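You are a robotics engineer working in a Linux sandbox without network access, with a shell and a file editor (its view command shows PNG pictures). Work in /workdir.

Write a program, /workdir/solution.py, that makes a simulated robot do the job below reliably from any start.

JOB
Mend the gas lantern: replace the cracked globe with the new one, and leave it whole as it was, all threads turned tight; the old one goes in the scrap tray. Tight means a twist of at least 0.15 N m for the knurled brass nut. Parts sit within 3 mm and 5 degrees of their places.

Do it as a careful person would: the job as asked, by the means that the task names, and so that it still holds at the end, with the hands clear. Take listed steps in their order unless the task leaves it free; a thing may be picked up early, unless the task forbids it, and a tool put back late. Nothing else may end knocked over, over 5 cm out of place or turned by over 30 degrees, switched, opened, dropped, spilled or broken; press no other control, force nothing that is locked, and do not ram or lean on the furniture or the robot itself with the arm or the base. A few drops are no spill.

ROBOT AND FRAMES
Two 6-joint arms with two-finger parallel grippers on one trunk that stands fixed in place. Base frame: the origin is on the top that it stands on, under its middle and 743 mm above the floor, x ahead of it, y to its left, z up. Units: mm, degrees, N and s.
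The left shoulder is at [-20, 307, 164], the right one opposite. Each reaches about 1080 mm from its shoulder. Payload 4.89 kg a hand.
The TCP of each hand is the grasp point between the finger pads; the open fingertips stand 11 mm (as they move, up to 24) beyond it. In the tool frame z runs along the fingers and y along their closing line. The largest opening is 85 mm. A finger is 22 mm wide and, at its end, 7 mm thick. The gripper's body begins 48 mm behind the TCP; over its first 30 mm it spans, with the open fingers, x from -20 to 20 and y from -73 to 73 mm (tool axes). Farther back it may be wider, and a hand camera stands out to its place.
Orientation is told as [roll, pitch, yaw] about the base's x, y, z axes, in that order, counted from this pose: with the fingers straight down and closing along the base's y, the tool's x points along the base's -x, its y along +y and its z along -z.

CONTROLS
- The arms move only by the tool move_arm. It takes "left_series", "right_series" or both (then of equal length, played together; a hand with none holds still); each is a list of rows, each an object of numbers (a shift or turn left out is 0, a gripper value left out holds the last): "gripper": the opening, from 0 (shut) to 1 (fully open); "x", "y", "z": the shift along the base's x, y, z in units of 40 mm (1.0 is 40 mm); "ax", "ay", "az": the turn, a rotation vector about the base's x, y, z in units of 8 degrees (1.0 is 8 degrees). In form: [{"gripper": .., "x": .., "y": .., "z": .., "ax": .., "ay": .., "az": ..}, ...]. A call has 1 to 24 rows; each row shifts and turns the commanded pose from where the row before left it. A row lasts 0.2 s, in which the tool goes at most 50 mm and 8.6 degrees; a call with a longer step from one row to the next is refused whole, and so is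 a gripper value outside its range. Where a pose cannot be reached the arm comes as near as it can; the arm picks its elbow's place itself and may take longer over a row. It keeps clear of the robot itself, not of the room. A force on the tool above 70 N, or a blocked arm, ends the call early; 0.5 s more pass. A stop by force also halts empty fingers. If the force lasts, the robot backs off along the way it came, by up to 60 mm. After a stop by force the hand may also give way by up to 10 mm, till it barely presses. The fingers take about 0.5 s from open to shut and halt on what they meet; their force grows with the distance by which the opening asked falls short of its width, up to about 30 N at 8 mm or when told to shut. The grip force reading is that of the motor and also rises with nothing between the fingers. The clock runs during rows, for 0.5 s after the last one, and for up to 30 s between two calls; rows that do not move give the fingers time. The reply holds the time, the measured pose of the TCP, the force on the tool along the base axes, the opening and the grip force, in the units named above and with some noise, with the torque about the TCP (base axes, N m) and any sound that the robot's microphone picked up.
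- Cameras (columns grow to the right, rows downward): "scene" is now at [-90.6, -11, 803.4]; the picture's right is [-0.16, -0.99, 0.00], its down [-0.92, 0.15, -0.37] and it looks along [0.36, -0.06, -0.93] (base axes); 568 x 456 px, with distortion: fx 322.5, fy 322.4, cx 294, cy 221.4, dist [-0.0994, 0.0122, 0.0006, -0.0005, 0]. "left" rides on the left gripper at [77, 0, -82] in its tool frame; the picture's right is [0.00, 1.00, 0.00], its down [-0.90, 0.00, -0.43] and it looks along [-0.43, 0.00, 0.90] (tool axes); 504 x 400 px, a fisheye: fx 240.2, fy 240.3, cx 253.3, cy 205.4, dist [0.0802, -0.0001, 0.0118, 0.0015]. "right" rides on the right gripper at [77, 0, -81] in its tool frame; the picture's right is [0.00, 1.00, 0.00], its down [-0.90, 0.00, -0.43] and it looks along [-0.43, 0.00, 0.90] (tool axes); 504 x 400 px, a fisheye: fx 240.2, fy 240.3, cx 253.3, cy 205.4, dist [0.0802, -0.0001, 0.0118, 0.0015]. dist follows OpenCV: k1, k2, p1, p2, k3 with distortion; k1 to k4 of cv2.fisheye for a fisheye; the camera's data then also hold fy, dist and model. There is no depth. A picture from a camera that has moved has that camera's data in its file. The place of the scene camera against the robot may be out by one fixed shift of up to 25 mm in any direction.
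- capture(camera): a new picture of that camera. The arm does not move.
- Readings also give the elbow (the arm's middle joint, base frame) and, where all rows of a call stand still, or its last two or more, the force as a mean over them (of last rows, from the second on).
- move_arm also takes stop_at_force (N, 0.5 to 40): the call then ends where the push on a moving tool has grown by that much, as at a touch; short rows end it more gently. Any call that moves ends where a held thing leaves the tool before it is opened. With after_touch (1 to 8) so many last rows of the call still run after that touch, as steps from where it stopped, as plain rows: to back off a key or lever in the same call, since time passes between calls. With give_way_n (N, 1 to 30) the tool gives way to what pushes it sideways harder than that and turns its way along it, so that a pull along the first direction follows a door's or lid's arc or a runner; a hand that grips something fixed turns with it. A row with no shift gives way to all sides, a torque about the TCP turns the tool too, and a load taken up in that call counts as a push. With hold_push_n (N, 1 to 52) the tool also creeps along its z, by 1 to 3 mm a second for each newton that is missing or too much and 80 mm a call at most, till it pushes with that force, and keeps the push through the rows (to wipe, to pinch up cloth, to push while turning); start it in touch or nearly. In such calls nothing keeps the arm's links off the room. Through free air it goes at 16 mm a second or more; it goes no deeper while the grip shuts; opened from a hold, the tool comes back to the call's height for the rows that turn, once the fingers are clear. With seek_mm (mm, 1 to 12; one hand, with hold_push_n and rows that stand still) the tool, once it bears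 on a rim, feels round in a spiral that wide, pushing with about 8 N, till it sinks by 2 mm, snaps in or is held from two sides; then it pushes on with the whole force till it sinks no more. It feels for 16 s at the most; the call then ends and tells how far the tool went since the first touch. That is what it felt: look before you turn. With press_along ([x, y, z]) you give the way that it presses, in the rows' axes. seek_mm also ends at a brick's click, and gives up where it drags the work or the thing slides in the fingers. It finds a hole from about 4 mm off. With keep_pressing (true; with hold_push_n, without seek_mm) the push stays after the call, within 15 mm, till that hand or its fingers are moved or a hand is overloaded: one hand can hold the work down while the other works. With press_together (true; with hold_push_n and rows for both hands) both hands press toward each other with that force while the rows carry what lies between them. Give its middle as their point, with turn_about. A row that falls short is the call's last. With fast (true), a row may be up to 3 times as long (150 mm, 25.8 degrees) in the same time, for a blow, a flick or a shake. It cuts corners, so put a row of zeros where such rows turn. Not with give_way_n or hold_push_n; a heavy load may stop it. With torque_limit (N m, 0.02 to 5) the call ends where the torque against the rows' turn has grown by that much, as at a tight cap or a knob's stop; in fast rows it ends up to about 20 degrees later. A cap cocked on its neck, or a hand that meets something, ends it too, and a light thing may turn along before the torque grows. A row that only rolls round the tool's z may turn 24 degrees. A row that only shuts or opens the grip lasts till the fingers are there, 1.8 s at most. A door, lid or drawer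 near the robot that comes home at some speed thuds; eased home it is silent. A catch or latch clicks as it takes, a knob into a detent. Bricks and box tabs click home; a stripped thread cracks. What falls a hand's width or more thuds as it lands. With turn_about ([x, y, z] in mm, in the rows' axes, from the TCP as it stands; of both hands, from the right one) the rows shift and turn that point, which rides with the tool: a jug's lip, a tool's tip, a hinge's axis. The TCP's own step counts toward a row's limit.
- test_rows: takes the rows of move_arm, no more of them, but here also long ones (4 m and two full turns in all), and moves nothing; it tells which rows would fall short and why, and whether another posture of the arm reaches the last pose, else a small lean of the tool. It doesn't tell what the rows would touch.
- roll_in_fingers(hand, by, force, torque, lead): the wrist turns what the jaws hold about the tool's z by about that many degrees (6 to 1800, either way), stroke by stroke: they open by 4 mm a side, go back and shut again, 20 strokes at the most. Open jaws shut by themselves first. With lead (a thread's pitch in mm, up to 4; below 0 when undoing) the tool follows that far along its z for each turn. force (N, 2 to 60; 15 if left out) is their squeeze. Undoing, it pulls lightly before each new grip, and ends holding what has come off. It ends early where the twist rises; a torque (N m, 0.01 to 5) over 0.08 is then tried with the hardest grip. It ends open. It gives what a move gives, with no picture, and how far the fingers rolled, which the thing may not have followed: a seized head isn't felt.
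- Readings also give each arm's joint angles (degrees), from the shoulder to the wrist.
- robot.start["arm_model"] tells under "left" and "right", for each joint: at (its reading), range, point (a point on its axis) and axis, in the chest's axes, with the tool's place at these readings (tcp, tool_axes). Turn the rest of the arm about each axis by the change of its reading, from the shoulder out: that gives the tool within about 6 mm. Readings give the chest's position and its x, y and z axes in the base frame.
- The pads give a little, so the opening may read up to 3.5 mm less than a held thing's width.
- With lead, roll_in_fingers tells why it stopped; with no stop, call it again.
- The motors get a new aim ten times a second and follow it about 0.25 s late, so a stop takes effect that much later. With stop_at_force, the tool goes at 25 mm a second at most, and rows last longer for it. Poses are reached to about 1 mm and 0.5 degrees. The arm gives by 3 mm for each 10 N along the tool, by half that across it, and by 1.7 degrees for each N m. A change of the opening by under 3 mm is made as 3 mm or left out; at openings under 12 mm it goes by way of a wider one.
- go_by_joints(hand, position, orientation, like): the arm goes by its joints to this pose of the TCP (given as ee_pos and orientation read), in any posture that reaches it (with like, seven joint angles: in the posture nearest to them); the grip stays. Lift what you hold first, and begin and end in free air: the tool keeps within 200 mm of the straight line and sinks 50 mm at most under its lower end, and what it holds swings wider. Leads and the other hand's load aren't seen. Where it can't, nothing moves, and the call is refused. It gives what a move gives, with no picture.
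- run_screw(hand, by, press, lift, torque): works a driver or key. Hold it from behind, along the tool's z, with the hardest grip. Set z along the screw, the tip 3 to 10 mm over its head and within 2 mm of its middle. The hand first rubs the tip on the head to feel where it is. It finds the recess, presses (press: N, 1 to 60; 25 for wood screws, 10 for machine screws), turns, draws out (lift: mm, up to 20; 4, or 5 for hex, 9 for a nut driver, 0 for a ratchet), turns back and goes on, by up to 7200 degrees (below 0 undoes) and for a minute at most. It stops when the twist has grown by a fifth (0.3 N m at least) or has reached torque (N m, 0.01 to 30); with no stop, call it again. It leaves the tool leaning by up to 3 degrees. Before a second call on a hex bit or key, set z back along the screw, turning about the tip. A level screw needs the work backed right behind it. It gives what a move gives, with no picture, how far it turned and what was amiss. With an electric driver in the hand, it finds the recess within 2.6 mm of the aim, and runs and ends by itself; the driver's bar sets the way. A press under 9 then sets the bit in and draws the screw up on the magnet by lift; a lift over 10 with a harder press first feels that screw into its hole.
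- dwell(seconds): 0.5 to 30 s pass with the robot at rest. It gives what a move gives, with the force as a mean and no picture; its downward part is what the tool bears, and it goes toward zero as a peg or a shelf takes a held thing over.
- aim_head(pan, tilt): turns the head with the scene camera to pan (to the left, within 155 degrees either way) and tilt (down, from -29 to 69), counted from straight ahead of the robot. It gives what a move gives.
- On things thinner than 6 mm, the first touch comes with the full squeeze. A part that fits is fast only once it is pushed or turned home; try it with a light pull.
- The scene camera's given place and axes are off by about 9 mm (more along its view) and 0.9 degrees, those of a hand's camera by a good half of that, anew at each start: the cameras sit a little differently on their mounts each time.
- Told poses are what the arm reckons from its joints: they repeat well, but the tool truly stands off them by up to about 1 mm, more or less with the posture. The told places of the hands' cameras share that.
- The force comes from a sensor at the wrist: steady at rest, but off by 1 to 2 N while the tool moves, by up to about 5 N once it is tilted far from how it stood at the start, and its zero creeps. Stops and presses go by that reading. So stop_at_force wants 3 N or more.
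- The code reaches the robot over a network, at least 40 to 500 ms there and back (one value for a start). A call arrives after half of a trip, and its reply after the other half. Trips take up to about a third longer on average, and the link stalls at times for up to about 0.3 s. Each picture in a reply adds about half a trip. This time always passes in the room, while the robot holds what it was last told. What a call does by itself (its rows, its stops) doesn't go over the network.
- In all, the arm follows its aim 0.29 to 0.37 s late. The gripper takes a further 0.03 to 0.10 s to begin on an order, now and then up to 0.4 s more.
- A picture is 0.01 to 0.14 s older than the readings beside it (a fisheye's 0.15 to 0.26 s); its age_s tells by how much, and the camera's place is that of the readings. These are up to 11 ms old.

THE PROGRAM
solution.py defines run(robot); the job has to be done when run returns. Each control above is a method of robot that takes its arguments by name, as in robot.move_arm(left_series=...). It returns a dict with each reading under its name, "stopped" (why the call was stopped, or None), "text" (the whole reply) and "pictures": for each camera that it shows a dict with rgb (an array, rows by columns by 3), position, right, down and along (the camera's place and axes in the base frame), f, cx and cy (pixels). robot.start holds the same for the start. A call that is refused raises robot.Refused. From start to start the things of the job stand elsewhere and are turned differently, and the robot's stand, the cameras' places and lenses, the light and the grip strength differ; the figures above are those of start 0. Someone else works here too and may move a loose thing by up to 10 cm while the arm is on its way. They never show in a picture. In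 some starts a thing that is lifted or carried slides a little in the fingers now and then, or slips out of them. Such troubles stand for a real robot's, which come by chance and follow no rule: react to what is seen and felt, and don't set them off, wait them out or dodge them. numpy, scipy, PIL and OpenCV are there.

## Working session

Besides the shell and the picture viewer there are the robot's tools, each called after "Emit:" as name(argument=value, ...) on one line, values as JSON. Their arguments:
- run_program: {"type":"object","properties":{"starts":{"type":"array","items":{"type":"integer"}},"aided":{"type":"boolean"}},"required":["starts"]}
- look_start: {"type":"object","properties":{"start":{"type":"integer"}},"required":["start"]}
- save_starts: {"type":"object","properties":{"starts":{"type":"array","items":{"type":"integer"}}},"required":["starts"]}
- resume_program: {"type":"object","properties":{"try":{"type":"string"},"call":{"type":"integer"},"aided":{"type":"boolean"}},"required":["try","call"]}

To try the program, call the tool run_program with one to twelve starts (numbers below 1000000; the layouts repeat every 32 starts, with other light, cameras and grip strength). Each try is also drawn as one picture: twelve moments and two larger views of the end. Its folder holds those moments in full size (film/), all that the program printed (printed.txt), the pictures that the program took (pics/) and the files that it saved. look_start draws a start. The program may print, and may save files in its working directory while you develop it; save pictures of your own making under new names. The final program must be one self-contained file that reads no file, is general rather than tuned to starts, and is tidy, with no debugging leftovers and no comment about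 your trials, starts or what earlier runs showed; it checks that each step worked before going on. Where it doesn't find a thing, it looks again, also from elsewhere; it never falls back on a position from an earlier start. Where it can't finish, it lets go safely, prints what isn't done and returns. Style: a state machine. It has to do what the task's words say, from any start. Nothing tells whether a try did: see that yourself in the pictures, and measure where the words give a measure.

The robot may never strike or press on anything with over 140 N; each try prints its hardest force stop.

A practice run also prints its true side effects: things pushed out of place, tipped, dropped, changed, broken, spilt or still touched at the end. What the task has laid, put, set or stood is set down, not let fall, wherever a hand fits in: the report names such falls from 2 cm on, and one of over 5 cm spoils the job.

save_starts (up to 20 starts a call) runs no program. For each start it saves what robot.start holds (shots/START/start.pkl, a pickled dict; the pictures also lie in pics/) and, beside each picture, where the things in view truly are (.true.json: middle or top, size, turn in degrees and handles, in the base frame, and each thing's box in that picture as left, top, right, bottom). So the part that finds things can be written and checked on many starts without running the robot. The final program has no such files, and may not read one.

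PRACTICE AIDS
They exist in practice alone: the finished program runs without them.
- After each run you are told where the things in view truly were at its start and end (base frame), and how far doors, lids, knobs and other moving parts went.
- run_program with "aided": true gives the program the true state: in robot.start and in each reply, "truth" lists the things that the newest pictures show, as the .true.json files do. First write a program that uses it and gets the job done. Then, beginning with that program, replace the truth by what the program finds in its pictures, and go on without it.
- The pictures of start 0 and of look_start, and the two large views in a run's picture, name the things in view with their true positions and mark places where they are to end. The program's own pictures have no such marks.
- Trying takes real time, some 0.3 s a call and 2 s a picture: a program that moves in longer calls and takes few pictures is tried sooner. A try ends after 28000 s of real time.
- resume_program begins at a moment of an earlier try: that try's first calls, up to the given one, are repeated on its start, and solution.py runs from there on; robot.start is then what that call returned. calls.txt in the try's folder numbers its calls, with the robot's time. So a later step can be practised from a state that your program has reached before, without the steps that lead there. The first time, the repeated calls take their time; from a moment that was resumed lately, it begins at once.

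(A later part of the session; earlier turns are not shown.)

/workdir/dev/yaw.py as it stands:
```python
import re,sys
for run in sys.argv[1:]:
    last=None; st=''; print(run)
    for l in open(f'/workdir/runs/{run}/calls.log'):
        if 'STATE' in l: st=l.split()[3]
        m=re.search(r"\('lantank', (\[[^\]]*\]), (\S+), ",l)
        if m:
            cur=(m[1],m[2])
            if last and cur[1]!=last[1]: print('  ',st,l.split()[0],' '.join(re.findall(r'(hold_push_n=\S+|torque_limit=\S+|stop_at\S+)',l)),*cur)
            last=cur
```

```bash
cd /workdir && ./build && python dev/yaw.py $(cd runs; ls -d 035_*); cat > dev/aim.py <<'E'
import sys,glob,numpy as np
np.set_printoptions(precision=1,suppress=True)
for f in sorted(glob.glob(f'/workdir/runs/{sys.argv[1]}_*/calls.log')):
    D={}
    for l in open(f):
        w=l.split()
        if len(w)>3 and w[2]=='AIM' and w[5]=='1' and w[6]=='-' and float(w[7])>20: D.setdefault((w[4],w[3][0]),[]).append([float(x) for x in w[8:10]])
    print(f.split('/')[-2],*[f"{k[0][:7]}:{np.mean(v,0)}~{np.std(v,0).mean():.1f}" for k,v in D.items() if k[0] in('CALIBRATE','HOOD_ASIDE','FIT_GLOBE','FIT_HOOD','FIT_NUT')])
E
python dev/aim.py 035
```

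```text
2014 solution.py
035_start213
   FIT_NUT 286 stop_at_force=5.0 [187, -42, 101] 93.0
   TIGHTEN 313 hold_push_n=8 torque_limit=0.12 [187, -42, 101] 92.0
   TIGHTEN 335 hold_push_n=8 torque_limit=0.12 [187, -42, 101] 94.0
   TIGHTEN 344  [187, -42, 101] 93.0
   TIGHTEN 346  [188, -42, 101] 92.0
035_start215
   UNSCREW 110 torque_limit=0.12 [202, 45, 105] 60.0
   UNSCREW 140  [201, 45, 105] 59.0
   TIGHTEN 357 hold_push_n=8 torque_limit=0.12 [201, 45, 105] 65.0
   TIGHTEN 358  [201, 45, 105] 66.0
   TIGHTEN 365  [201, 45, 105] 65.0
035_start218
   UNSCREW 109 torque_limit=0.12 [203, -11, 98] 97.0
   FIT_NUT 353 hold_push_n=7 [202, -11, 98] 96.0
035_start220
   INSPECT 396  [261, -77, 102] 151.0
035_start222
   UNSCREW 83  [212, -107, 98] 157.0
   UNSCREW 99 torque_limit=0.12 [211, -107, 98] 159.0
   UNSCREW 111 torque_limit=0.12 [210, -107, 98] 160.0
   UNSCREW 112  [211, -106, 98] 159.0
   TIGHTEN 343  [212, -107, 98] 158.0
035_start6
   UNSCREW 79 hold_push_n=15 [178, -47, 104] -72.0
   UNSCREW 89 torque_limit=0.12 [178, -47, 104] -71.0
   UNSCREW 91  [178, -47, 104] -72.0
   UNSCREW 95 torque_limit=0.12 [178, -47, 104] -71.0
   UNSCREW 103  [179, -47, 104] -72.0
   UNSCREW 106 torque_limit=0.12 [179, -47, 104] -71.0
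   TIGHTEN 333 hold_push_n=8 torque_limit=0.12 [178, -47, 104] -68.0
   TIGHTEN 342  [178, -48, 104] -71.0
035_start213 CALIBRA:[ 0.  -0.2]~0.1 HOOD_AS:[-0.2 -0.1]~0.3 FIT_GLO:[-0.6 -0.3]~0.3 FIT_HOO:[ 0.4 -0.2]~0.0 FIT_HOO:[-0.5 -0.4]~0.2 FIT_NUT:[ 0.1 -0.5]~0.6
035_start215 CALIBRA:[-0.2 -0.1]~0.2 HOOD_AS:[-0.9  0.2]~0.2 FIT_GLO:[-0.7  0.5]~0.4 FIT_HOO:[-0.4 -0.2]~0.3 FIT_HOO:[-0.3  0.5]~0.0 FIT_NUT:[-0.6 -0.3]~0.0 FIT_NUT:[-0.6  0.7]~0.3
035_start218 CALIBRA:[-0.2  0.2]~0.1 HOOD_AS:[-0.1  0.3]~0.3 FIT_GLO:[ 0.2 -0.1]~0.0 FIT_GLO:[-0.2  0.4]~0.5 FIT_HOO:[-0.4  0.6]~0.2 FIT_NUT:[0.4 0.6]~0.4 FIT_NUT:[-0.6  0.2]~0.3
035_start220 CALIBRA:[0.1 0. ]~0.2 HOOD_AS:[0.1 0.2]~0.2 HOOD_AS:[-0.4 -0.1]~0.0 FIT_GLO:[-0.2 -0.1]~0.3 FIT_HOO:[-0.1 -0.2]~0.3 FIT_NUT:[-0.3 -0.2]~0.2
035_start222 CALIBRA:[ 0.1 -0. ]~0.4 HOOD_AS:[0.2 0.2]~0.3 HOOD_AS:[0.2 0. ]~0.0 FIT_GLO:[0.2 0.2]~0.2 FIT_HOO:[ 0.1 -0.8]~0.0 FIT_HOO:[ 0.3 -0.2]~0.2 FIT_NUT:[ 0.7 -0.1]~0.1
035_start6 CALIBRA:[-0.4  0.1]~0.1 HOOD_AS:[-0.2 -0. ]~0.2 FIT_GLO:[-0.1 -0.2]~0.2 FIT_HOO:[-0.2 -0.1]~0.1 FIT_NUT:[ 0.1 -0.1]~0.3
```

```bash
cd /workdir && grep -n "lantank" runs/035_start220/calls.log | sed -E "s/^[0-9]+:([0-9]+ \w+).*(\('lantank'[^)]*\)).*/\1 \2/"; grep -E "lanhood" runs/035_start220/calls.log | sed -E "s/^([0-9]+ \w+).*(\('lanhood'[^)]*\)).*/\1 \2/" | tail -14; dev/sg 035_start220 386 404 150; cp solution.py old/solution_v7.py; cp -r src old/src_v7; awk 'length>120' solution.py
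```

```text
0 start ('lantank', [258, -78, 102], 147.0, 0)
396 move_arm ('lantank', [261, -77, 102], 151.0, 0)
0 start ('lanhood', [258, -78, 176], 147.0, 0)
151 move_arm ('lanhood', [258, -78, 186], 147.0, 0)
152 move_arm ('lanhood', [258, -78, 260], 147.0, 0)
158 move_arm ('lanhood', [79, -140, 71], -168.0, 0)
159 dwell ('lanhood', [80, -140, 72], -168.0, 0)
160 capture ('lanhood', [80, -140, 72], -169.0, 0)
162 move_arm ('lanhood', [79, -140, 22], -169.0, 0)
163 move_arm ('lanhood', [79, -140, 16], -169.0, 0)
396 move_arm ('lanhood', [261, -77, 176], 141.0, 0)
387 259.6 -77.3 266.5 0.3 -0.5 -136.4 Fz -0.4 w0.0  
388 259.8 -77.2 238.9 0.3 -0.4 -136.4 Fz 1.1 w0.0  " 14 : TOUCH"
389 259.7 -77.3 266.3 0.4 -0.5 -136.4 Fz -0.5 w0.0  
# 389 STATE INSPECT 706.1
390 259.7 -77.3 266.2 0.3 -0.5 -136.4 Fz -0.1 w85.1  
392 259.3 -77.3 286.0 0.1 -0.1 -83.4 Fz -0.1 w85.1  
# 394 lantern r12 v1 0.55 3.1 0.7 0.3 tilt 0.1 0
396 214.9 216.7 285.6 0.3 -0.3 -110.6 Fz -0.4 w85.1 (lantank 261 -77 102 151.0 0) (newglobe 261 -76 128 -135.0 0) (lanhood 261 -77 176 1
# 398 scrap_tray r12 v1 0.72 0.3 0.4 0.3 tilt 0.0 None
400 216.0 221.5 285.8 0.2 0.0 -169.3 Fz -0.5 w85.1  
# 402 cracked_globe r12 v1 0.28 -4.4 0.6 -12.9 tilt 0.0 0
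# 402 STATE SCRAP_GLOBE 720.5
# 402 STATE WITHDRAW 720.5
404 216.3 221.8 396.0 0.2 0.1 -169.3 Fz -0.3 w85.1  
```

```bash
cd /workdir && ./build && cmp solution.py old/solution_v7.py && grep -nE "truth|pickle|open\(" solution.py
```

```text
2014 solution.py
921:    play: how far the truth may lie from the nearest of the poses.
```

Emit:
run_program(starts=[224,225,226,227,228,229,230,231,232,233,234,235])

```text
start 224: the program ran to its end; ended at 673 s after 356 calls; force stops 0; side effects: none; picture: runs/036_start224/film.png
truly, at the start (base frame, mm): gas lantern tank middle [156.0, -101.0, 104.0], turned 116.0 degrees; new globe middle [188.0, -352.0, 38.0], turned -80.0 degrees; lantern hood middle [156.0, -101.0, 178.0], turned 116.0 degrees; knurled brass nut middle [156.0, -101.0, 208.0], turned 116.0 degrees; cracked globe middle [156.0, -101.0, 130.0], turned 116.0 degrees; lantern scrap top [171.0, 141.0, 1.0], turned 71.0 degrees
truly, at the end (base frame, mm): gas lantern tank middle [157.0, -101.0, 104.0], turned 119.0 degrees; new globe middle [157.0, -101.0, 130.0], turned -35.0 degrees; lantern hood middle [158.0, -101.0, 177.0], turned 116.0 degrees; knurled brass nut middle [157.0, -101.0, 207.0], turned 169.0 degrees; cracked globe middle [173.0, 141.0, 36.0], turned 72.0 degrees; lantern scrap top [171.0, 141.0, 1.0], turned 71.0 degrees; scrap tray middle [171.0, 141.0, 11.0], turned 71.0 degrees
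The nut took 0.21 N m and is 0.2 mm from its first height.
The lantern is mended and the cracked globe is in the scrap tray.

start 225: the program ran to its end; ended at 664 s after 353 calls; force stops 0; side effects: none; picture: runs/036_start225/film.png
truly, at the start (base frame, mm): gas lantern tank middle [151.0, -11.0, 106.0], turned 156.0 degrees; new globe middle [267.0, -309.0, 40.0], turned 149.0 degrees; lantern hood middle [151.0, -11.0, 180.0], turned 156.0 degrees; knurled brass nut middle [151.0, -11.0, 210.0], turned 156.0 degrees; cracked globe middle [151.0, -11.0, 132.0], turned 156.0 degrees; lantern scrap top [174.0, 209.0, 3.0], turned 92.0 degrees
truly, at the end (base frame, mm): gas lantern tank middle [150.0, -12.0, 106.0], turned 159.0 degrees; new globe middle [151.0, -11.0, 132.0], turned -178.0 degrees; lantern hood middle [150.0, -11.0, 180.0], turned 162.0 degrees; knurled brass nut middle [150.0, -12.0, 210.0], turned -131.0 degrees; cracked globe middle [174.0, 208.0, 38.0], turned 110.0 degrees; lantern scrap top [174.0, 209.0, 3.0], turned 92.0 degrees; scrap tray middle [174.0, 209.0, 13.0], turned 92.0 degrees
The nut took 0.24 N m and is 0.1 mm from its first height.
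The lantern is mended and the cracked globe is in the scrap tray.

start 226: the program ran to its end; ended at 742 s after 380 calls; force stops 0; side effects: none; picture: runs/036_start226/film.png
truly, at the start (base frame, mm): gas lantern tank middle [151.0, -64.0, 107.0], turned 51.0 degrees; new globe middle [240.0, -304.0, 39.0], turned -15.0 degrees; lantern hood middle [151.0, -64.0, 180.0], turned 51.0 degrees; knurled brass nut middle [151.0, -64.0, 210.0], turned 51.0 degrees; cracked globe middle [151.0, -64.0, 132.0], turned 51.0 degrees; lantern scrap top [173.0, 254.0, 3.0], turned 109.0 degrees
truly, at the end (base frame, mm): gas lantern tank middle [151.0, -63.0, 107.0], turned 54.0 degrees; new globe middle [152.0, -63.0, 132.0], turned -42.0 degrees; lantern hood middle [151.0, -63.0, 180.0], turned 54.0 degrees; knurled brass nut middle [151.0, -63.0, 210.0], turned 13.0 degrees; cracked globe middle [168.0, 252.0, 38.0], turned 126.0 degrees; lantern scrap top [173.0, 254.0, 3.0], turned 109.0 degrees; scrap tray middle [173.0, 254.0, 13.0], turned 109.0 degrees
The nut took 0.21 N m and is 0.0 mm from its first height.
The lantern is mended and the cracked globe is in the scrap tray.

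start 227: the program ran to its end; ended at 700 s after 348 calls; force stops 0; side effects: none; picture: runs/036_start227/film.png
truly, at the start (base frame, mm): gas lantern tank middle [213.0, -37.0, 102.0], turned 86.0 degrees; new globe middle [223.0, -259.0, 36.0], turned -98.0 degrees; lantern hood middle [213.0, -37.0, 176.0], turned 86.0 degrees; knurled brass nut middle [213.0, -37.0, 206.0], turned 86.0 degrees; cracked globe middle [213.0, -37.0, 128.0], turned 86.0 degrees; lantern scrap top [115.0, 178.0, -1.0], turned 72.0 degrees
truly, at the end (base frame, mm): gas lantern tank middle [212.0, -37.0, 102.0], turned 87.0 degrees; new globe middle [212.0, -36.0, 128.0], turned -52.0 degrees; lantern hood middle [212.0, -36.0, 176.0], turned 86.0 degrees; knurled brass nut middle [212.0, -37.0, 206.0], turned 160.0 degrees; cracked globe middle [117.0, 178.0, 34.0], turned 114.0 degrees; lantern scrap top [115.0, 178.0, -1.0], turned 72.0 degrees; scrap tray middle [115.0, 178.0, 9.0], turned 72.0 degrees
The nut took 0.23 N m and is 0.1 mm from its first height.
The lantern is mended and the cracked globe is in the scrap tray.

start 228: the program ran to its end; ended at 685 s after 361 calls; force stops 0; side effects: none; picture: runs/036_start228/film.png
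truly, at the start (base frame, mm): gas lantern tank middle [149.0, -59.0, 103.0], turned 139.0 degrees; new globe middle [231.0, -328.0, 35.0], turned -102.0 degrees; lantern hood middle [149.0, -59.0, 177.0], turned 139.0 degrees; knurled brass nut middle [149.0, -59.0, 207.0], turned 139.0 degrees; cracked globe middle [149.0, -59.0, 129.0], turned 139.0 degrees; lantern scrap top [241.0, 265.0, 0.0], turned 123.0 degrees; spare globe board middle [299.0, -315.0, -1.0], turned 73.0 degrees
truly, at the end (base frame, mm): gas lantern tank middle [150.0, -58.0, 103.0], turned 138.0 degrees; new globe middle [150.0, -58.0, 129.0], turned -61.0 degrees; lantern hood middle [149.0, -58.0, 177.0], turned 140.0 degrees; knurled brass nut middle [150.0, -58.0, 207.0], turned 40.0 degrees; cracked globe middle [243.0, 263.0, 35.0], turned -131.0 degrees; lantern scrap top [241.0, 265.0, 0.0], turned 123.0 degrees; scrap tray middle [241.0, 265.0, 10.0], turned 123.0 degrees
The nut took 0.22 N m and is 0.2 mm from its first height.
The lantern is mended and the cracked globe is in the scrap tray.

start 229: the program ran to its end; ended at 731 s after 400 calls; force stops 0; side effects: none; picture: runs/036_start229/film.png
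truly, at the start (base frame, mm): gas lantern tank middle [190.0, 44.0, 104.0], turned 106.0 degrees; new globe middle [199.0, -315.0, 38.0], turned -78.0 degrees; lantern hood middle [190.0, 44.0, 178.0], turned 106.0 degrees; knurled brass nut middle [190.0, 44.0, 208.0], turned 106.0 degrees; cracked globe middle [190.0, 44.0, 130.0], turned 106.0 degrees; lantern scrap top [134.0, 259.0, 1.0], turned 108.0 degrees
truly, at the end (base frame, mm): gas lantern tank middle [192.0, 45.0, 104.0], turned 105.0 degrees; new globe middle [192.0, 46.0, 130.0], turned -8.0 degrees; lantern hood middle [192.0, 45.0, 177.0], turned 100.0 degrees; knurled brass nut middle [192.0, 45.0, 207.0], turned -130.0 degrees; cracked globe middle [137.0, 259.0, 36.0], turned -178.0 degrees; lantern scrap top [134.0, 259.0, 1.0], turned 108.0 degrees; scrap tray middle [134.0, 259.0, 11.0], turned 108.0 degrees
The nut took 0.22 N m and is 0.0 mm from its first height.
The lantern is mended and the cracked globe is in the scrap tray.

start 230: the program ran to its end; ended at 622 s after 349 calls; force stops 0; side effects: none; picture: runs/036_start230/film.png
truly, at the start (base frame, mm): gas lantern tank middle [178.0, -46.0, 104.0], turned -73.0 degrees; new globe middle [66.0, 197.0, 38.0], turned -141.0 degrees; lantern hood middle [178.0, -46.0, 178.0], turned -73.0 degrees; knurled brass nut middle [178.0, -46.0, 208.0], turned -73.0 degrees; cracked globe middle [178.0, -46.0, 130.0], turned -73.0 degrees; lantern scrap top [30.0, -265.0, 1.0], turned -92.0 degrees; lantern leaflet middle [461.0, 103.0, 129.0], turned -65.0 degrees
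truly, at the end (base frame, mm): gas lantern tank middle [177.0, -46.0, 104.0], turned -73.0 degrees; new globe middle [178.0, -46.0, 130.0], turned 157.0 degrees; lantern hood middle [178.0, -47.0, 177.0], turned -74.0 degrees; knurled brass nut middle [177.0, -46.0, 207.0], turned -169.0 degrees; cracked globe middle [28.0, -265.0, 36.0], turned -14.0 degrees; lantern scrap top [30.0, -265.0, 1.0], turned -92.0 degrees; scrap tray middle [30.0, -265.0, 11.0], turned -92.0 degrees
The nut took 0.24 N m and is 0.1 mm from its first height.
The lantern is mended and the cracked globe is in the scrap tray.

start 231: the program ran to its end; ended at 673 s after 406 calls; force stops 0; side effects: none; picture: runs/036_start231/film.png
truly, at the start (base frame, mm): gas lantern tank middle [342.0, -23.0, 103.0], turned 83.0 degrees; new globe middle [203.0, -180.0, 36.0], turned -106.0 degrees; lantern hood middle [342.0, -23.0, 176.0], turned 83.0 degrees; knurled brass nut middle [342.0, -23.0, 206.0], turned 83.0 degrees; cracked globe middle [342.0, -23.0, 128.0], turned 83.0 degrees; lantern scrap top [496.0, 166.0, -1.0], turned 77.0 degrees; lantern leaflet middle [234.0, 297.0, 128.0], turned 52.0 degrees
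truly, at the end (base frame, mm): gas lantern tank middle [343.0, -21.0, 103.0], turned 81.0 degrees; new globe middle [343.0, -22.0, 128.0], turned -65.0 degrees; lantern hood middle [343.0, -22.0, 176.0], turned 80.0 degrees; knurled brass nut middle [343.0, -21.0, 206.0], turned 144.0 degrees; cracked globe middle [499.0, 164.0, 34.0], turned 37.0 degrees; lantern scrap top [496.0, 166.0, -1.0], turned 77.0 degrees; scrap tray middle [496.0, 166.0, 9.0], turned 77.0 degrees; lantern leaflet middle [234.0, 297.0, 128.0], turned 52.0 degrees
Setback in trying to put the nut back: the nut has moved.
The nut took 0.26 N m and is 0.0 mm from its first height.
The lantern is mended and the cracked globe is in the scrap tray.

start 232: the program ran to its end; ended at 770 s after 362 calls; force stops 0; side effects: none; picture: runs/036_start232/film.png
truly, at the start (base frame, mm): gas lantern tank middle [111.0, -108.0, 101.0], turned 4.0 degrees; new globe middle [162.0, -306.0, 35.0], turned 142.0 degrees; lantern hood middle [111.0, -108.0, 175.0], turned 4.0 degrees; knurled brass nut middle [111.0, -108.0, 205.0], turned 4.0 degrees; cracked globe middle [111.0, -108.0, 127.0], turned 4.0 degrees; lantern scrap top [169.0, 124.0, -2.0], turned 79.0 degrees; spare globe board middle [185.0, -348.0, -3.0], turned 95.0 degrees
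truly, at the end (base frame, mm): gas lantern tank middle [110.0, -109.0, 101.0], turned 4.0 degrees; new globe middle [110.0, -109.0, 127.0], turned 171.0 degrees; lantern hood middle [110.0, -110.0, 175.0], turned 2.0 degrees; knurled brass nut middle [110.0, -109.0, 205.0], turned 17.0 degrees; cracked globe middle [170.0, 122.0, 33.0], turned -42.0 degrees; lantern scrap top [169.0, 124.0, -2.0], turned 79.0 degrees; scrap tray middle [169.0, 124.0, 8.0], turned 79.0 degrees
The nut took 0.26 N m and is 0.1 mm from its first height.
The lantern is mended and the cracked globe is in the scrap tray.

start 233: the program ran to its end; ended at 714 s after 358 calls; force stops 0; side effects: none; picture: runs/036_start233/film.png
truly, at the start (base frame, mm): gas lantern tank middle [236.0, -138.0, 99.0], turned 97.0 degrees; new globe middle [157.0, -331.0, 33.0], turned -7.0 degrees; lantern hood middle [236.0, -138.0, 173.0], turned 97.0 degrees; knurled brass nut middle [236.0, -138.0, 203.0], turned 97.0 degrees; cracked globe middle [236.0, -138.0, 125.0], turned 97.0 degrees; lantern scrap top [228.0, 136.0, -4.0], turned 64.0 degrees
truly, at the end (base frame, mm): gas lantern tank middle [236.0, -139.0, 99.0], turned 99.0 degrees; new globe middle [236.0, -139.0, 125.0], turned -37.0 degrees; lantern hood middle [235.0, -139.0, 173.0], turned 99.0 degrees; knurled brass nut middle [236.0, -139.0, 203.0], turned 87.0 degrees; cracked globe middle [229.0, 133.0, 31.0], turned 158.0 degrees; lantern scrap top [228.0, 136.0, -4.0], turned 64.0 degrees; scrap tray middle [228.0, 136.0, 6.0], turned 64.0 degrees
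The nut took 0.23 N m and is 0.3 mm from its first height.
The lantern is mended and the cracked globe is in the scrap tray.

start 234: the program ran to its end; ended at 691 s after 353 calls; force stops 0; side effects: none; picture: runs/036_start234/film.png
truly, at the start (base frame, mm): gas lantern tank middle [240.0, -92.0, 104.0], turned 85.0 degrees; new globe middle [179.0, -250.0, 38.0], turned 135.0 degrees; lantern hood middle [240.0, -92.0, 178.0], turned 85.0 degrees; knurled brass nut middle [240.0, -92.0, 208.0], turned 85.0 degrees; cracked globe middle [240.0, -92.0, 130.0], turned 85.0 degrees; lantern scrap top [162.0, 257.0, 1.0], turned 88.0 degrees
truly, at the end (base frame, mm): gas lantern tank middle [240.0, -89.0, 104.0], turned 85.0 degrees; new globe middle [240.0, -89.0, 130.0], turned 97.0 degrees; lantern hood middle [239.0, -89.0, 178.0], turned 84.0 degrees; knurled brass nut middle [240.0, -89.0, 208.0], turned 34.0 degrees; cracked globe middle [185.0, 257.0, 36.0], turned 89.0 degrees; lantern scrap top [162.0, 257.0, 1.0], turned 88.0 degrees; scrap tray middle [162.0, 257.0, 11.0], turned 88.0 degrees
The nut took 0.26 N m and is 0.0 mm from its first height.
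The lantern is mended and the cracked globe is in the scrap tray.

start 235: the program ran to its end; ended at 650 s after 380 calls; force stops 0; side effects: none; picture: runs/036_start235/film.png
truly, at the start (base frame, mm): gas lantern tank middle [144.0, 27.0, 105.0], turned -126.0 degrees; new globe middle [37.0, 217.0, 36.0], turned -173.0 degrees; lantern hood middle [144.0, 27.0, 179.0], turned -126.0 degrees; knurled brass nut middle [144.0, 27.0, 209.0], turned -126.0 degrees; cracked globe middle [144.0, 27.0, 131.0], turned -126.0 degrees; lantern scrap top [-2.0, -256.0, 2.0], turned -62.0 degrees; lantern leaflet middle [453.0, -9.0, 131.0], turned -82.0 degrees; keep carton short first flap middle [793.0, -8.0, 212.0], turned to 120.0 degrees (shut 0.0, open 190.0)
truly, at the end (base frame, mm): gas lantern tank middle [144.0, 26.0, 105.0], turned -126.0 degrees; new globe middle [144.0, 26.0, 131.0], turned -158.0 degrees; lantern hood middle [144.0, 26.0, 179.0], turned -114.0 degrees; knurled brass nut middle [144.0, 26.0, 209.0], turned -112.0 degrees; cracked globe middle [-4.0, -257.0, 37.0], turned -141.0 degrees; lantern scrap top [-2.0, -256.0, 2.0], turned -62.0 degrees; scrap tray middle [-2.0, -256.0, 12.0], turned -62.0 degrees; lantern leaflet middle [453.0, -9.0, 131.0], turned -82.0 degrees
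truly, parts that move: keep carton short first flap turns from 0 (shut) to 190 (open) degrees: 120 at the start, 120 to 120 on the way, 120 at the end
The nut took 0.29 N m and is 0.1 mm from its first height.
The lantern is mended and the cracked globe is in the scrap tray.
```

Emit:
run_program(starts=[236,237,238,239,240,241,242,243,244,245])

```text
start 236: the program ran to its end; ended at 821 s after 413 calls; force stops 0; side effects: none; picture: runs/037_start236/film.png
truly, at the start (base frame, mm): gas lantern tank middle [162.0, 39.0, 100.0], turned 89.0 degrees; new globe middle [247.0, -243.0, 33.0], turned 47.0 degrees; lantern hood middle [162.0, 39.0, 174.0], turned 89.0 degrees; knurled brass nut middle [162.0, 39.0, 204.0], turned 89.0 degrees; cracked globe middle [162.0, 39.0, 126.0], turned 89.0 degrees; lantern scrap top [183.0, 217.0, -3.0], turned 58.0 degrees
truly, at the end (base frame, mm): gas lantern tank middle [160.0, 40.0, 100.0], turned 92.0 degrees; new globe middle [161.0, 40.0, 126.0], turned 80.0 degrees; lantern hood middle [160.0, 41.0, 174.0], turned 142.0 degrees; knurled brass nut middle [160.0, 40.0, 204.0], turned 114.0 degrees; cracked globe middle [184.0, 219.0, 32.0], turned 149.0 degrees; lantern scrap top [183.0, 217.0, -3.0], turned 58.0 degrees; scrap tray middle [183.0, 217.0, 7.0], turned 58.0 degrees
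Setback in trying to set the hood aside: the left hand did not end its move (stopped in row 4 (left hand): the held thing left the tool; the commanded pose is now the measured one).
The nut took 0.27 N m and is 0.1 mm from its first height.
The lantern is mended and the cracked globe is in the scrap tray.

start 237: the program ran to its end; ended at 629 s after 359 calls; force stops 0; side effects: none; picture: runs/037_start237/film.png
truly, at the start (base frame, mm): gas lantern tank middle [193.0, -82.0, 103.0], turned 70.0 degrees; new globe middle [157.0, -292.0, 35.0], turned -145.0 degrees; lantern hood middle [193.0, -82.0, 177.0], turned 70.0 degrees; knurled brass nut middle [193.0, -82.0, 207.0], turned 70.0 degrees; cracked globe middle [193.0, -82.0, 129.0], turned 70.0 degrees; lantern scrap top [270.0, 262.0, 0.0], turned 95.0 degrees
truly, at the end (base frame, mm): gas lantern tank middle [193.0, -82.0, 103.0], turned 75.0 degrees; new globe middle [194.0, -82.0, 129.0], turned -146.0 degrees; lantern hood middle [194.0, -82.0, 177.0], turned 63.0 degrees; knurled brass nut middle [193.0, -82.0, 207.0], turned 155.0 degrees; cracked globe middle [267.0, 260.0, 35.0], turned 116.0 degrees; lantern scrap top [270.0, 262.0, 0.0], turned 95.0 degrees; scrap tray middle [270.0, 262.0, 10.0], turned 95.0 degrees
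The nut took 0.26 N m and is 0.1 mm from its first height.
The lantern is mended and the cracked globe is in the scrap tray.

start 238: the program ran to its end; ended at 714 s after 388 calls; force stops 0; side effects: none; picture: runs/037_start238/film.png
truly, at the start (base frame, mm): gas lantern tank middle [170.0, 39.0, 106.0], turned 151.0 degrees; new globe middle [226.0, -322.0, 40.0], turned -5.0 degrees; lantern hood middle [170.0, 39.0, 180.0], turned 151.0 degrees; knurled brass nut middle [170.0, 39.0, 210.0], turned 151.0 degrees; cracked globe middle [170.0, 39.0, 132.0], turned 151.0 degrees; lantern scrap top [171.0, 262.0, 3.0], turned 118.0 degrees
truly, at the end (base frame, mm): gas lantern tank middle [172.0, 40.0, 106.0], turned 150.0 degrees; new globe middle [171.0, 39.0, 132.0], turned -52.0 degrees; lantern hood middle [172.0, 40.0, 180.0], turned 144.0 degrees; knurled brass nut middle [172.0, 40.0, 210.0], turned -160.0 degrees; cracked globe middle [163.0, 244.0, 38.0], turned -91.0 degrees; lantern scrap top [171.0, 262.0, 3.0], turned 118.0 degrees; scrap tray middle [171.0, 262.0, 13.0], turned 118.0 degrees; lantern leaflet middle [-175.0, -21.0, 132.0], turned 100.0 degrees
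The nut took 0.26 N m and is 0.4 mm from its first height.
The lantern is mended and the cracked globe is in the scrap tray.

start 239: the program ran to its end; ended at 635 s after 362 calls; force stops 0; side effects: none; picture: runs/037_start239/film.png
truly, at the start (base frame, mm): gas lantern tank middle [220.0, -19.0, 97.0], turned 69.0 degrees; new globe middle [205.0, -304.0, 31.0], turned 57.0 degrees; lantern hood middle [220.0, -19.0, 171.0], turned 69.0 degrees; knurled brass nut middle [220.0, -19.0, 201.0], turned 69.0 degrees; cracked globe middle [220.0, -19.0, 123.0], turned 69.0 degrees; lantern scrap top [219.0, 208.0, -6.0], turned 110.0 degrees
truly, at the end (base frame, mm): gas lantern tank middle [222.0, -18.0, 97.0], turned 71.0 degrees; new globe middle [222.0, -18.0, 123.0], turned 19.0 degrees; lantern hood middle [221.0, -18.0, 171.0], turned 72.0 degrees; knurled brass nut middle [222.0, -18.0, 201.0], turned 19.0 degrees; cracked globe middle [219.0, 208.0, 29.0], turned 69.0 degrees; lantern scrap top [219.0, 208.0, -6.0], turned 110.0 degrees; scrap tray middle [219.0, 208.0, 4.0], turned 110.0 degrees
The nut took 0.22 N m and is 0.2 mm from its first height.
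The lantern is mended and the cracked globe is in the scrap tray.

start 240: the program ran to its end; ended at 746 s after 443 calls; force stops 0; side effects: none; picture: runs/037_start240/film.png
truly, at the start (base frame, mm): gas lantern tank middle [157.0, -25.0, 101.0], turned 41.0 degrees; new globe middle [166.0, -235.0, 35.0], turned -1.0 degrees; lantern hood middle [157.0, -25.0, 175.0], turned 41.0 degrees; knurled brass nut middle [157.0, -25.0, 205.0], turned 41.0 degrees; cracked globe middle [157.0, -25.0, 127.0], turned 41.0 degrees; lantern scrap top [203.0, 270.0, -2.0], turned 103.0 degrees
truly, at the end (base frame, mm): gas lantern tank middle [156.0, -26.0, 101.0], turned 45.0 degrees; new globe middle [155.0, -25.0, 127.0], turned 41.0 degrees; lantern hood middle [156.0, -25.0, 174.0], turned 44.0 degrees; knurled brass nut middle [156.0, -26.0, 204.0], turned -61.0 degrees; cracked globe middle [200.0, 268.0, 33.0], turned 89.0 degrees; lantern scrap top [203.0, 270.0, -2.0], turned 103.0 degrees; scrap tray middle [203.0, 270.0, 8.0], turned 103.0 degrees
Setback in trying to fit the new globe: the left hand did not end its move (stopped in row 3 (left hand): the held thing left the tool; the commanded pose is now the measured one).
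The nut took 0.27 N m and is 0.0 mm from its first height.
The lantern is mended and the cracked globe is in the scrap tray.

start 241: the program ran to its end; ended at 582 s after 355 calls; force stops 0; side effects: none; picture: runs/037_start241/film.png
truly, at the start (base frame, mm): gas lantern tank middle [155.0, -52.0, 101.0], turned 25.0 degrees; new globe middle [243.0, -275.0, 35.0], turned 44.0 degrees; lantern hood middle [155.0, -52.0, 175.0], turned 25.0 degrees; knurled brass nut middle [155.0, -52.0, 205.0], turned 25.0 degrees; cracked globe middle [155.0, -52.0, 127.0], turned 25.0 degrees; lantern scrap top [204.0, 289.0, -2.0], turned 61.0 degrees
truly, at the end (base frame, mm): gas lantern tank middle [157.0, -48.0, 101.0], turned 27.0 degrees; new globe middle [156.0, -48.0, 127.0], turned 88.0 degrees; lantern hood middle [156.0, -48.0, 175.0], turned 21.0 degrees; knurled brass nut middle [157.0, -48.0, 205.0], turned 5.0 degrees; cracked globe middle [222.0, 277.0, 33.0], turned 71.0 degrees; lantern scrap top [204.0, 289.0, -2.0], turned 61.0 degrees; scrap tray middle [204.0, 289.0, 8.0], turned 61.0 degrees
The nut took 0.28 N m and is 0.1 mm from its first height.
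The lantern is mended and the cracked globe is in the scrap tray.

start 242: the program ran to its end; ended at 660 s after 357 calls; force stops 0; side effects: none; picture: runs/037_start242/film.png
truly, at the start (base frame, mm): gas lantern tank middle [155.0, -87.0, 102.0], turned 144.0 degrees; new globe middle [294.0, -332.0, 36.0], turned -163.0 degrees; lantern hood middle [155.0, -87.0, 176.0], turned 144.0 degrees; knurled brass nut middle [155.0, -87.0, 206.0], turned 144.0 degrees; cracked globe middle [155.0, -87.0, 128.0], turned 144.0 degrees; lantern scrap top [174.0, 199.0, -1.0], turned 95.0 degrees
truly, at the end (base frame, mm): gas lantern tank middle [155.0, -88.0, 102.0], turned 144.0 degrees; new globe middle [154.0, -88.0, 128.0], turned -109.0 degrees; lantern hood middle [155.0, -88.0, 176.0], turned 145.0 degrees; knurled brass nut middle [155.0, -88.0, 206.0], turned 18.0 degrees; cracked globe middle [176.0, 200.0, 34.0], turned -127.0 degrees; lantern scrap top [174.0, 199.0, -1.0], turned 95.0 degrees; scrap tray middle [174.0, 199.0, 9.0], turned 95.0 degrees
The nut took 0.28 N m and is 0.2 mm from its first height.
The lantern is mended and the cracked globe is in the scrap tray.

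start 243: the program ran to its end; ended at 778 s after 390 calls; force stops 0; side effects: none; picture: runs/037_start243/film.png
truly, at the start (base frame, mm): gas lantern tank middle [179.0, 11.0, 104.0], turned 117.0 degrees; new globe middle [286.0, -292.0, 37.0], turned -13.0 degrees; lantern hood middle [179.0, 11.0, 177.0], turned 117.0 degrees; knurled brass nut middle [179.0, 11.0, 207.0], turned 117.0 degrees; cracked globe middle [179.0, 11.0, 129.0], turned 117.0 degrees; lantern scrap top [169.0, 219.0, 0.0], turned 73.0 degrees
truly, at the end (base frame, mm): gas lantern tank middle [178.0, 11.0, 104.0], turned 116.0 degrees; new globe middle [179.0, 11.0, 129.0], turned -55.0 degrees; lantern hood middle [178.0, 11.0, 177.0], turned 115.0 degrees; knurled brass nut middle [178.0, 11.0, 207.0], turned 130.0 degrees; cracked globe middle [171.0, 221.0, 35.0], turned -169.0 degrees; lantern scrap top [169.0, 219.0, 0.0], turned 73.0 degrees; scrap tray middle [169.0, 219.0, 10.0], turned 73.0 degrees
The nut took 0.26 N m and is 0.8 mm from its first height.
The lantern is mended and the cracked globe is in the scrap tray.

start 244: the program ran to its end; ended at 581 s after 347 calls; force stops 0; side effects: none; picture: runs/037_start244/film.png
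truly, at the start (base frame, mm): gas lantern tank middle [274.0, -24.0, 104.0], turned 95.0 degrees; new globe middle [505.0, -183.0, 36.0], turned 72.0 degrees; lantern hood middle [274.0, -24.0, 178.0], turned 95.0 degrees; knurled brass nut middle [274.0, -24.0, 208.0], turned 95.0 degrees; cracked globe middle [274.0, -24.0, 130.0], turned 95.0 degrees; lantern scrap top [104.0, 203.0, 1.0], turned 142.0 degrees; spare globe board middle [494.0, -112.0, 0.0], turned 129.0 degrees; lantern leaflet middle [173.0, -260.0, 130.0], turned 130.0 degrees
truly, at the end (base frame, mm): gas lantern tank middle [274.0, -23.0, 104.0], turned 97.0 degrees; new globe middle [274.0, -23.0, 130.0], turned 134.0 degrees; lantern hood middle [273.0, -23.0, 178.0], turned 95.0 degrees; knurled brass nut middle [274.0, -23.0, 208.0], turned 63.0 degrees; cracked globe middle [102.0, 207.0, 36.0], turned 64.0 degrees; lantern scrap top [104.0, 203.0, 1.0], turned 142.0 degrees; lantern leaflet middle [173.0, -260.0, 130.0], turned 130.0 degrees; scrap tray middle [104.0, 203.0, 11.0], turned 142.0 degrees
The nut took 0.22 N m and is 0.0 mm from its first height.
The lantern is mended and the cracked globe is in the scrap tray.

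start 245: the program ran to its end; ended at 782 s after 397 calls; force stops 0; side effects: none; picture: runs/037_start245/film.png
truly, at the start (base frame, mm): gas lantern tank middle [189.0, -41.0, 101.0], turned 92.0 degrees; new globe middle [201.0, -264.0, 35.0], turned 101.0 degrees; lantern hood middle [189.0, -41.0, 175.0], turned 92.0 degrees; knurled brass nut middle [189.0, -41.0, 205.0], turned 92.0 degrees; cracked globe middle [189.0, -41.0, 127.0], turned 92.0 degrees; lantern scrap top [301.0, 210.0, -2.0], turned 79.0 degrees; scrap tray middle [301.0, 210.0, 8.0], turned 79.0 degrees
truly, at the end (base frame, mm): gas lantern tank middle [188.0, -41.0, 101.0], turned 96.0 degrees; new globe middle [189.0, -42.0, 127.0], turned 86.0 degrees; lantern hood middle [188.0, -41.0, 174.0], turned 147.0 degrees; knurled brass nut middle [188.0, -41.0, 204.0], turned 52.0 degrees; cracked globe middle [301.0, 207.0, 33.0], turned 138.0 degrees; lantern scrap top [301.0, 210.0, -2.0], turned 79.0 degrees; scrap tray middle [301.0, 210.0, 8.0], turned 79.0 degrees
Setback in trying to put the hood back: the fingers met something on their way to the hood.
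Setback in trying to put the hood back: the hood has moved.
The nut took 0.28 N m and is 0.0 mm from its first height.
The lantern is mended and the cracked globe is in the scrap tray.
```

Emit:
run_program(starts=[246,247,248,249,250,251,252,253,254,255])

```text
start 246: the program ran to its end; ended at 933 s after 457 calls; force stops 0; side effects: none; picture: runs/038_start246/film.png
truly, at the start (base frame, mm): gas lantern tank middle [184.0, 51.0, 98.0], turned 37.0 degrees; new globe middle [162.0, -259.0, 29.0], turned 12.0 degrees; lantern hood middle [184.0, 51.0, 172.0], turned 37.0 degrees; knurled brass nut middle [184.0, 51.0, 202.0], turned 37.0 degrees; cracked globe middle [184.0, 51.0, 124.0], turned 37.0 degrees; lantern scrap top [204.0, 288.0, -5.0], turned 92.0 degrees
truly, at the end (base frame, mm): gas lantern tank middle [185.0, 51.0, 98.0], turned 38.0 degrees; new globe middle [185.0, 51.0, 124.0], turned -35.0 degrees; lantern hood middle [185.0, 51.0, 172.0], turned 31.0 degrees; knurled brass nut middle [185.0, 51.0, 202.0], turned -4.0 degrees; cracked globe middle [222.0, 273.0, 30.0], turned 47.0 degrees; lantern scrap top [204.0, 288.0, -5.0], turned 92.0 degrees; scrap tray middle [204.0, 288.0, 5.0], turned 92.0 degrees
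Setback in trying to set the hood aside: the left hand did not end its move (stopped in row 4 (left hand): the held thing left the tool; the commanded pose is now the measured one).
Setback in trying to fit the new globe: there is no free way for the hand.
Setback in trying to fit the new globe: there is no free way for the hand.
The nut took 0.22 N m and is 0.1 mm from its first height.
The lantern is mended and the cracked globe is in the scrap tray.

start 247: the program ran to its end; ended at 674 s after 387 calls; force stops 0; side effects: none; picture: runs/038_start247/film.png
truly, at the start (base frame, mm): gas lantern tank middle [202.0, 45.0, 105.0], turned 59.0 degrees; new globe middle [174.0, -281.0, 39.0], turned -160.0 degrees; lantern hood middle [202.0, 45.0, 179.0], turned 59.0 degrees; knurled brass nut middle [202.0, 45.0, 209.0], turned 59.0 degrees; cracked globe middle [202.0, 45.0, 131.0], turned 59.0 degrees; lantern scrap top [216.0, 272.0, 2.0], turned 66.0 degrees
truly, at the end (base frame, mm): gas lantern tank middle [201.0, 43.0, 105.0], turned 63.0 degrees; new globe middle [202.0, 43.0, 131.0], turned 172.0 degrees; lantern hood middle [202.0, 44.0, 179.0], turned 61.0 degrees; knurled brass nut middle [201.0, 43.0, 209.0], turned -12.0 degrees; cracked globe middle [216.0, 268.0, 37.0], turned -1.0 degrees; lantern scrap top [216.0, 272.0, 2.0], turned 66.0 degrees; scrap tray middle [216.0, 272.0, 12.0], turned 66.0 degrees; spare globe board middle [183.0, -232.0, 1.0], turned 53.0 degrees
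The nut took 0.29 N m and is 0.4 mm from its first height.
The lantern is mended and the cracked globe is in the scrap tray.

start 248: the program ran to its end; ended at 749 s after 384 calls; force stops 0; side effects: none; picture: runs/038_start248/film.png
truly, at the start (base frame, mm): gas lantern tank middle [188.0, 16.0, 98.0], turned 117.0 degrees; new globe middle [277.0, -260.0, 31.0], turned 156.0 degrees; lantern hood middle [188.0, 16.0, 171.0], turned 117.0 degrees; knurled brass nut middle [188.0, 16.0, 201.0], turned 117.0 degrees; cracked globe middle [188.0, 16.0, 123.0], turned 117.0 degrees; lantern scrap top [181.0, 288.0, -6.0], turned 99.0 degrees
truly, at the end (base frame, mm): gas lantern tank middle [188.0, 16.0, 98.0], turned 119.0 degrees; new globe middle [189.0, 16.0, 123.0], turned -130.0 degrees; lantern hood middle [188.0, 16.0, 171.0], turned 118.0 degrees; knurled brass nut middle [188.0, 16.0, 201.0], turned 51.0 degrees; cracked globe middle [206.0, 293.0, 29.0], turned 161.0 degrees; lantern scrap top [181.0, 288.0, -6.0], turned 99.0 degrees; scrap tray middle [181.0, 288.0, 4.0], turned 99.0 degrees
The nut took 0.23 N m and is 0.3 mm from its first height.
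The lantern is mended and the cracked globe is in the scrap tray.

start 249: the program ran to its end; ended at 1234 s after 667 calls; force stops 0; side effects: lantern tank on the floor; lantern globe broken; picture: runs/038_start249/film.png
truly, at the start (base frame, mm): gas lantern tank middle [147.0, -85.0, 106.0], turned 81.0 degrees; new globe middle [267.0, -355.0, 40.0], turned -133.0 degrees; lantern hood middle [147.0, -85.0, 180.0], turned 81.0 degrees; knurled brass nut middle [147.0, -85.0, 210.0], turned 81.0 degrees; cracked globe middle [147.0, -85.0, 132.0], turned 81.0 degrees; lantern scrap top [153.0, 176.0, 3.0], turned 63.0 degrees
truly, at the end (base frame, mm): new globe middle [792.0, 9431.0, -60761.0], turned -25.0 degrees; lantern hood middle [309.0, 152.0, 20.0], turned -82.0 degrees; knurled brass nut middle [145.0, -98.0, 8.0], turned -167.0 degrees; cracked globe middle [155.0, 178.0, 38.0], turned 44.0 degrees; lantern scrap top [153.0, 176.0, 3.0], turned 63.0 degrees; spare globe board middle [226.0, -330.0, 2.0], turned 98.0 degrees; scrap tray middle [153.0, 176.0, 13.0], turned 63.0 degrees; lantern leaflet middle [-243.0, -11.0, 132.0], turned 81.0 degrees
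Setback in trying to put the nut back: the left hand did not end its move (stopped in row 5 (left hand): the held thing left the tool; the commanded pose is now the measured one).
Setback in trying to put the nut back: the nut found nothing to stand on.
Setback in trying to put the nut back: the nut found nothing to stand on.
Setback in trying to put the nut back: the left hand did not end its move (stopped in row 5 (left hand): the held thing left the tool; the commanded pose is now the measured one).
Setback in trying to put the nut back: the right hand did not end its move (stopped in row 3 (right hand): the held thing left the tool; the commanded pose is now the measured one).
Setback in trying to put the nut back: the nut has moved.
Setback in trying to put the nut back: the nut found nothing to stand on.
Setback in trying to put the nut back: the nut found nothing to stand on.
Setback in trying to put the nut back: there is no free way for the hand.
Setback in trying to put the nut back: the nut found nothing to stand on.
Setback in trying to put the nut back: the nut found nothing to stand on.
Setback in trying to put the nut back: there is no free way for the hand.
Setback in letting go: there is no free way for the hand.
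Not done: put the nut back; tighten the nut; check the finished work.

start 250: the program ran to its end; ended at 901 s after 489 calls; force stops 0; side effects: none; picture: runs/038_start250/film.png
truly, at the start (base frame, mm): gas lantern tank middle [203.0, -11.0, 98.0], turned 96.0 degrees; new globe middle [198.0, -297.0, 32.0], turned 82.0 degrees; lantern hood middle [203.0, -11.0, 172.0], turned 96.0 degrees; knurled brass nut middle [203.0, -11.0, 202.0], turned 96.0 degrees; cracked globe middle [203.0, -11.0, 124.0], turned 96.0 degrees; lantern scrap top [137.0, 259.0, -5.0], turned 101.0 degrees
truly, at the end (base frame, mm): gas lantern tank middle [204.0, -10.0, 98.0], turned 96.0 degrees; new globe middle [204.0, -9.0, 124.0], turned 139.0 degrees; lantern hood middle [204.0, -10.0, 172.0], turned 97.0 degrees; knurled brass nut middle [204.0, -10.0, 202.0], turned 70.0 degrees; cracked globe middle [139.0, 261.0, 30.0], turned 37.0 degrees; lantern scrap top [137.0, 259.0, -5.0], turned 101.0 degrees; scrap tray middle [137.0, 259.0, 5.0], turned 101.0 degrees
Setback in trying to put the cracked globe in the scrap tray: the right hand did not end its move (stopped in row 5 (right hand): the held thing left the tool; the commanded pose is now the measured one).
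Setback in trying to put the nut back: the nut is no longer in its place.
The nut took 0.25 N m and is 0.3 mm from its first height.
The lantern is mended and the cracked globe is in the scrap tray.

start 251: the program ran to its end; ended at 650 s after 357 calls; force stops 0; side effects: none; picture: runs/038_start251/film.png
truly, at the start (base frame, mm): gas lantern tank middle [55.0, -137.0, 106.0], turned 92.0 degrees; new globe middle [254.0, -368.0, 40.0], turned 138.0 degrees; lantern hood middle [55.0, -137.0, 180.0], turned 92.0 degrees; knurled brass nut middle [55.0, -137.0, 210.0], turned 92.0 degrees; cracked globe middle [55.0, -137.0, 132.0], turned 92.0 degrees; lantern scrap top [228.0, 126.0, 3.0], turned 81.0 degrees
truly, at the end (base frame, mm): gas lantern tank middle [54.0, -135.0, 106.0], turned 88.0 degrees; new globe middle [53.0, -135.0, 132.0], turned 87.0 degrees; lantern hood middle [53.0, -135.0, 180.0], turned 87.0 degrees; knurled brass nut middle [54.0, -135.0, 210.0], turned 134.0 degrees; cracked globe middle [229.0, 125.0, 38.0], turned 32.0 degrees; lantern scrap top [228.0, 126.0, 3.0], turned 81.0 degrees; scrap tray middle [228.0, 126.0, 13.0], turned 81.0 degrees
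The nut took 0.22 N m and is 0.1 mm from its first height.
The lantern is mended and the cracked globe is in the scrap tray.

start 252: the program ran to its end; ended at 740 s after 347 calls; force stops 0; side effects: none; picture: runs/038_start252/film.png
truly, at the start (base frame, mm): gas lantern tank middle [258.0, -78.0, 102.0], turned 147.0 degrees; new globe middle [219.0, -229.0, 34.0], turned -123.0 degrees; lantern hood middle [258.0, -78.0, 176.0], turned 147.0 degrees; knurled brass nut middle [258.0, -78.0, 206.0], turned 147.0 degrees; cracked globe middle [258.0, -78.0, 128.0], turned 147.0 degrees; lantern scrap top [216.0, 221.0, -1.0], turned 54.0 degrees
truly, at the end (base frame, mm): gas lantern tank middle [259.0, -78.0, 102.0], turned 146.0 degrees; new globe middle [259.0, -77.0, 128.0], turned -139.0 degrees; lantern hood middle [259.0, -77.0, 176.0], turned 142.0 degrees; knurled brass nut middle [259.0, -78.0, 206.0], turned 97.0 degrees; cracked globe middle [216.0, 218.0, 34.0], turned 100.0 degrees; lantern scrap top [216.0, 221.0, -1.0], turned 54.0 degrees; scrap tray middle [216.0, 221.0, 9.0], turned 54.0 degrees
The nut took 0.23 N m and is 0.3 mm from its first height.
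The lantern is mended and the cracked globe is in the scrap tray.

start 253: the program ran to its end; ended at 714 s after 355 calls; force stops 0; side effects: none; picture: runs/038_start253/film.png
truly, at the start (base frame, mm): gas lantern tank middle [205.0, -5.0, 104.0], turned 62.0 degrees; new globe middle [157.0, -281.0, 35.0], turned -120.0 degrees; lantern hood middle [205.0, -5.0, 178.0], turned 62.0 degrees; knurled brass nut middle [205.0, -5.0, 208.0], turned 62.0 degrees; cracked globe middle [205.0, -5.0, 130.0], turned 62.0 degrees; lantern scrap top [213.0, 229.0, 1.0], turned 79.0 degrees
truly, at the end (base frame, mm): gas lantern tank middle [203.0, -3.0, 104.0], turned 59.0 degrees; lantern hood middle [203.0, -2.0, 178.0], turned 60.0 degrees; knurled brass nut middle [203.0, -3.0, 208.0], turned 71.0 degrees; cracked globe middle [215.0, 229.0, 36.0], turned 136.0 degrees; lantern scrap top [213.0, 229.0, 1.0], turned 79.0 degrees; scrap tray middle [213.0, 229.0, 11.0], turned 79.0 degrees
The nut took 0.23 N m and is 0.0 mm from its first height.
The lantern is mended and the cracked globe is in the scrap tray.

start 254: the program ran to its end; ended at 624 s after 360 calls; force stops 0; side effects: none; picture: runs/038_start254/film.png
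truly, at the start (base frame, mm): gas lantern tank middle [212.0, -107.0, 98.0], turned 156.0 degrees; new globe middle [228.0, -370.0, 32.0], turned 27.0 degrees; lantern hood middle [212.0, -107.0, 172.0], turned 156.0 degrees; knurled brass nut middle [212.0, -107.0, 202.0], turned 156.0 degrees; cracked globe middle [212.0, -107.0, 124.0], turned 156.0 degrees; lantern scrap top [165.0, 214.0, -5.0], turned 72.0 degrees
truly, at the end (base frame, mm): gas lantern tank middle [214.0, -107.0, 98.0], turned 158.0 degrees; new globe middle [214.0, -107.0, 124.0], turned -18.0 degrees; lantern hood middle [214.0, -107.0, 172.0], turned 146.0 degrees; knurled brass nut middle [214.0, -107.0, 202.0], turned -118.0 degrees; cracked globe middle [166.0, 216.0, 30.0], turned -115.0 degrees; lantern scrap top [165.0, 214.0, -5.0], turned 72.0 degrees; scrap tray middle [165.0, 214.0, 5.0], turned 72.0 degrees
The nut took 0.22 N m and is 0.0 mm from its first height.
The lantern is mended and the cracked globe is in the scrap tray.

start 255: the program ran to its end; ended at 940 s after 498 calls; force stops 0; side effects: none; picture: runs/038_start255/film.png
truly, at the start (base frame, mm): gas lantern tank middle [179.0, 113.0, 102.0], turned 136.0 degrees; new globe middle [148.0, -214.0, 35.0], turned -169.0 degrees; lantern hood middle [179.0, 113.0, 176.0], turned 136.0 degrees; knurled brass nut middle [179.0, 113.0, 206.0], turned 136.0 degrees; cracked globe middle [179.0, 113.0, 128.0], turned 136.0 degrees; lantern scrap top [255.0, 313.0, -1.0], turned 79.0 degrees
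truly, at the end (base frame, mm): gas lantern tank middle [177.0, 113.0, 102.0], turned 134.0 degrees; new globe middle [176.0, 113.0, 128.0], turned -95.0 degrees; lantern hood middle [176.0, 114.0, 176.0], turned 172.0 degrees; knurled brass nut middle [177.0, 113.0, 206.0], turned 26.0 degrees; cracked globe middle [257.0, 314.0, 34.0], turned -156.0 degrees; lantern scrap top [255.0, 313.0, -1.0], turned 79.0 degrees; scrap tray middle [255.0, 313.0, 9.0], turned 79.0 degrees
Setback in trying to unscrew the nut: the left hand did not end its move (stopped in row 2 (left hand): the held thing left the tool; the commanded pose is now the measured one).
Setback in trying to put the nut back: the left hand did not end its move (stopped in row 3 (left hand): the held thing left the tool; the commanded pose is now the measured one).
The nut took 0.24 N m and is 0.2 mm from its first height.
The lantern is mended and the cracked globe is in the scrap tray.
```

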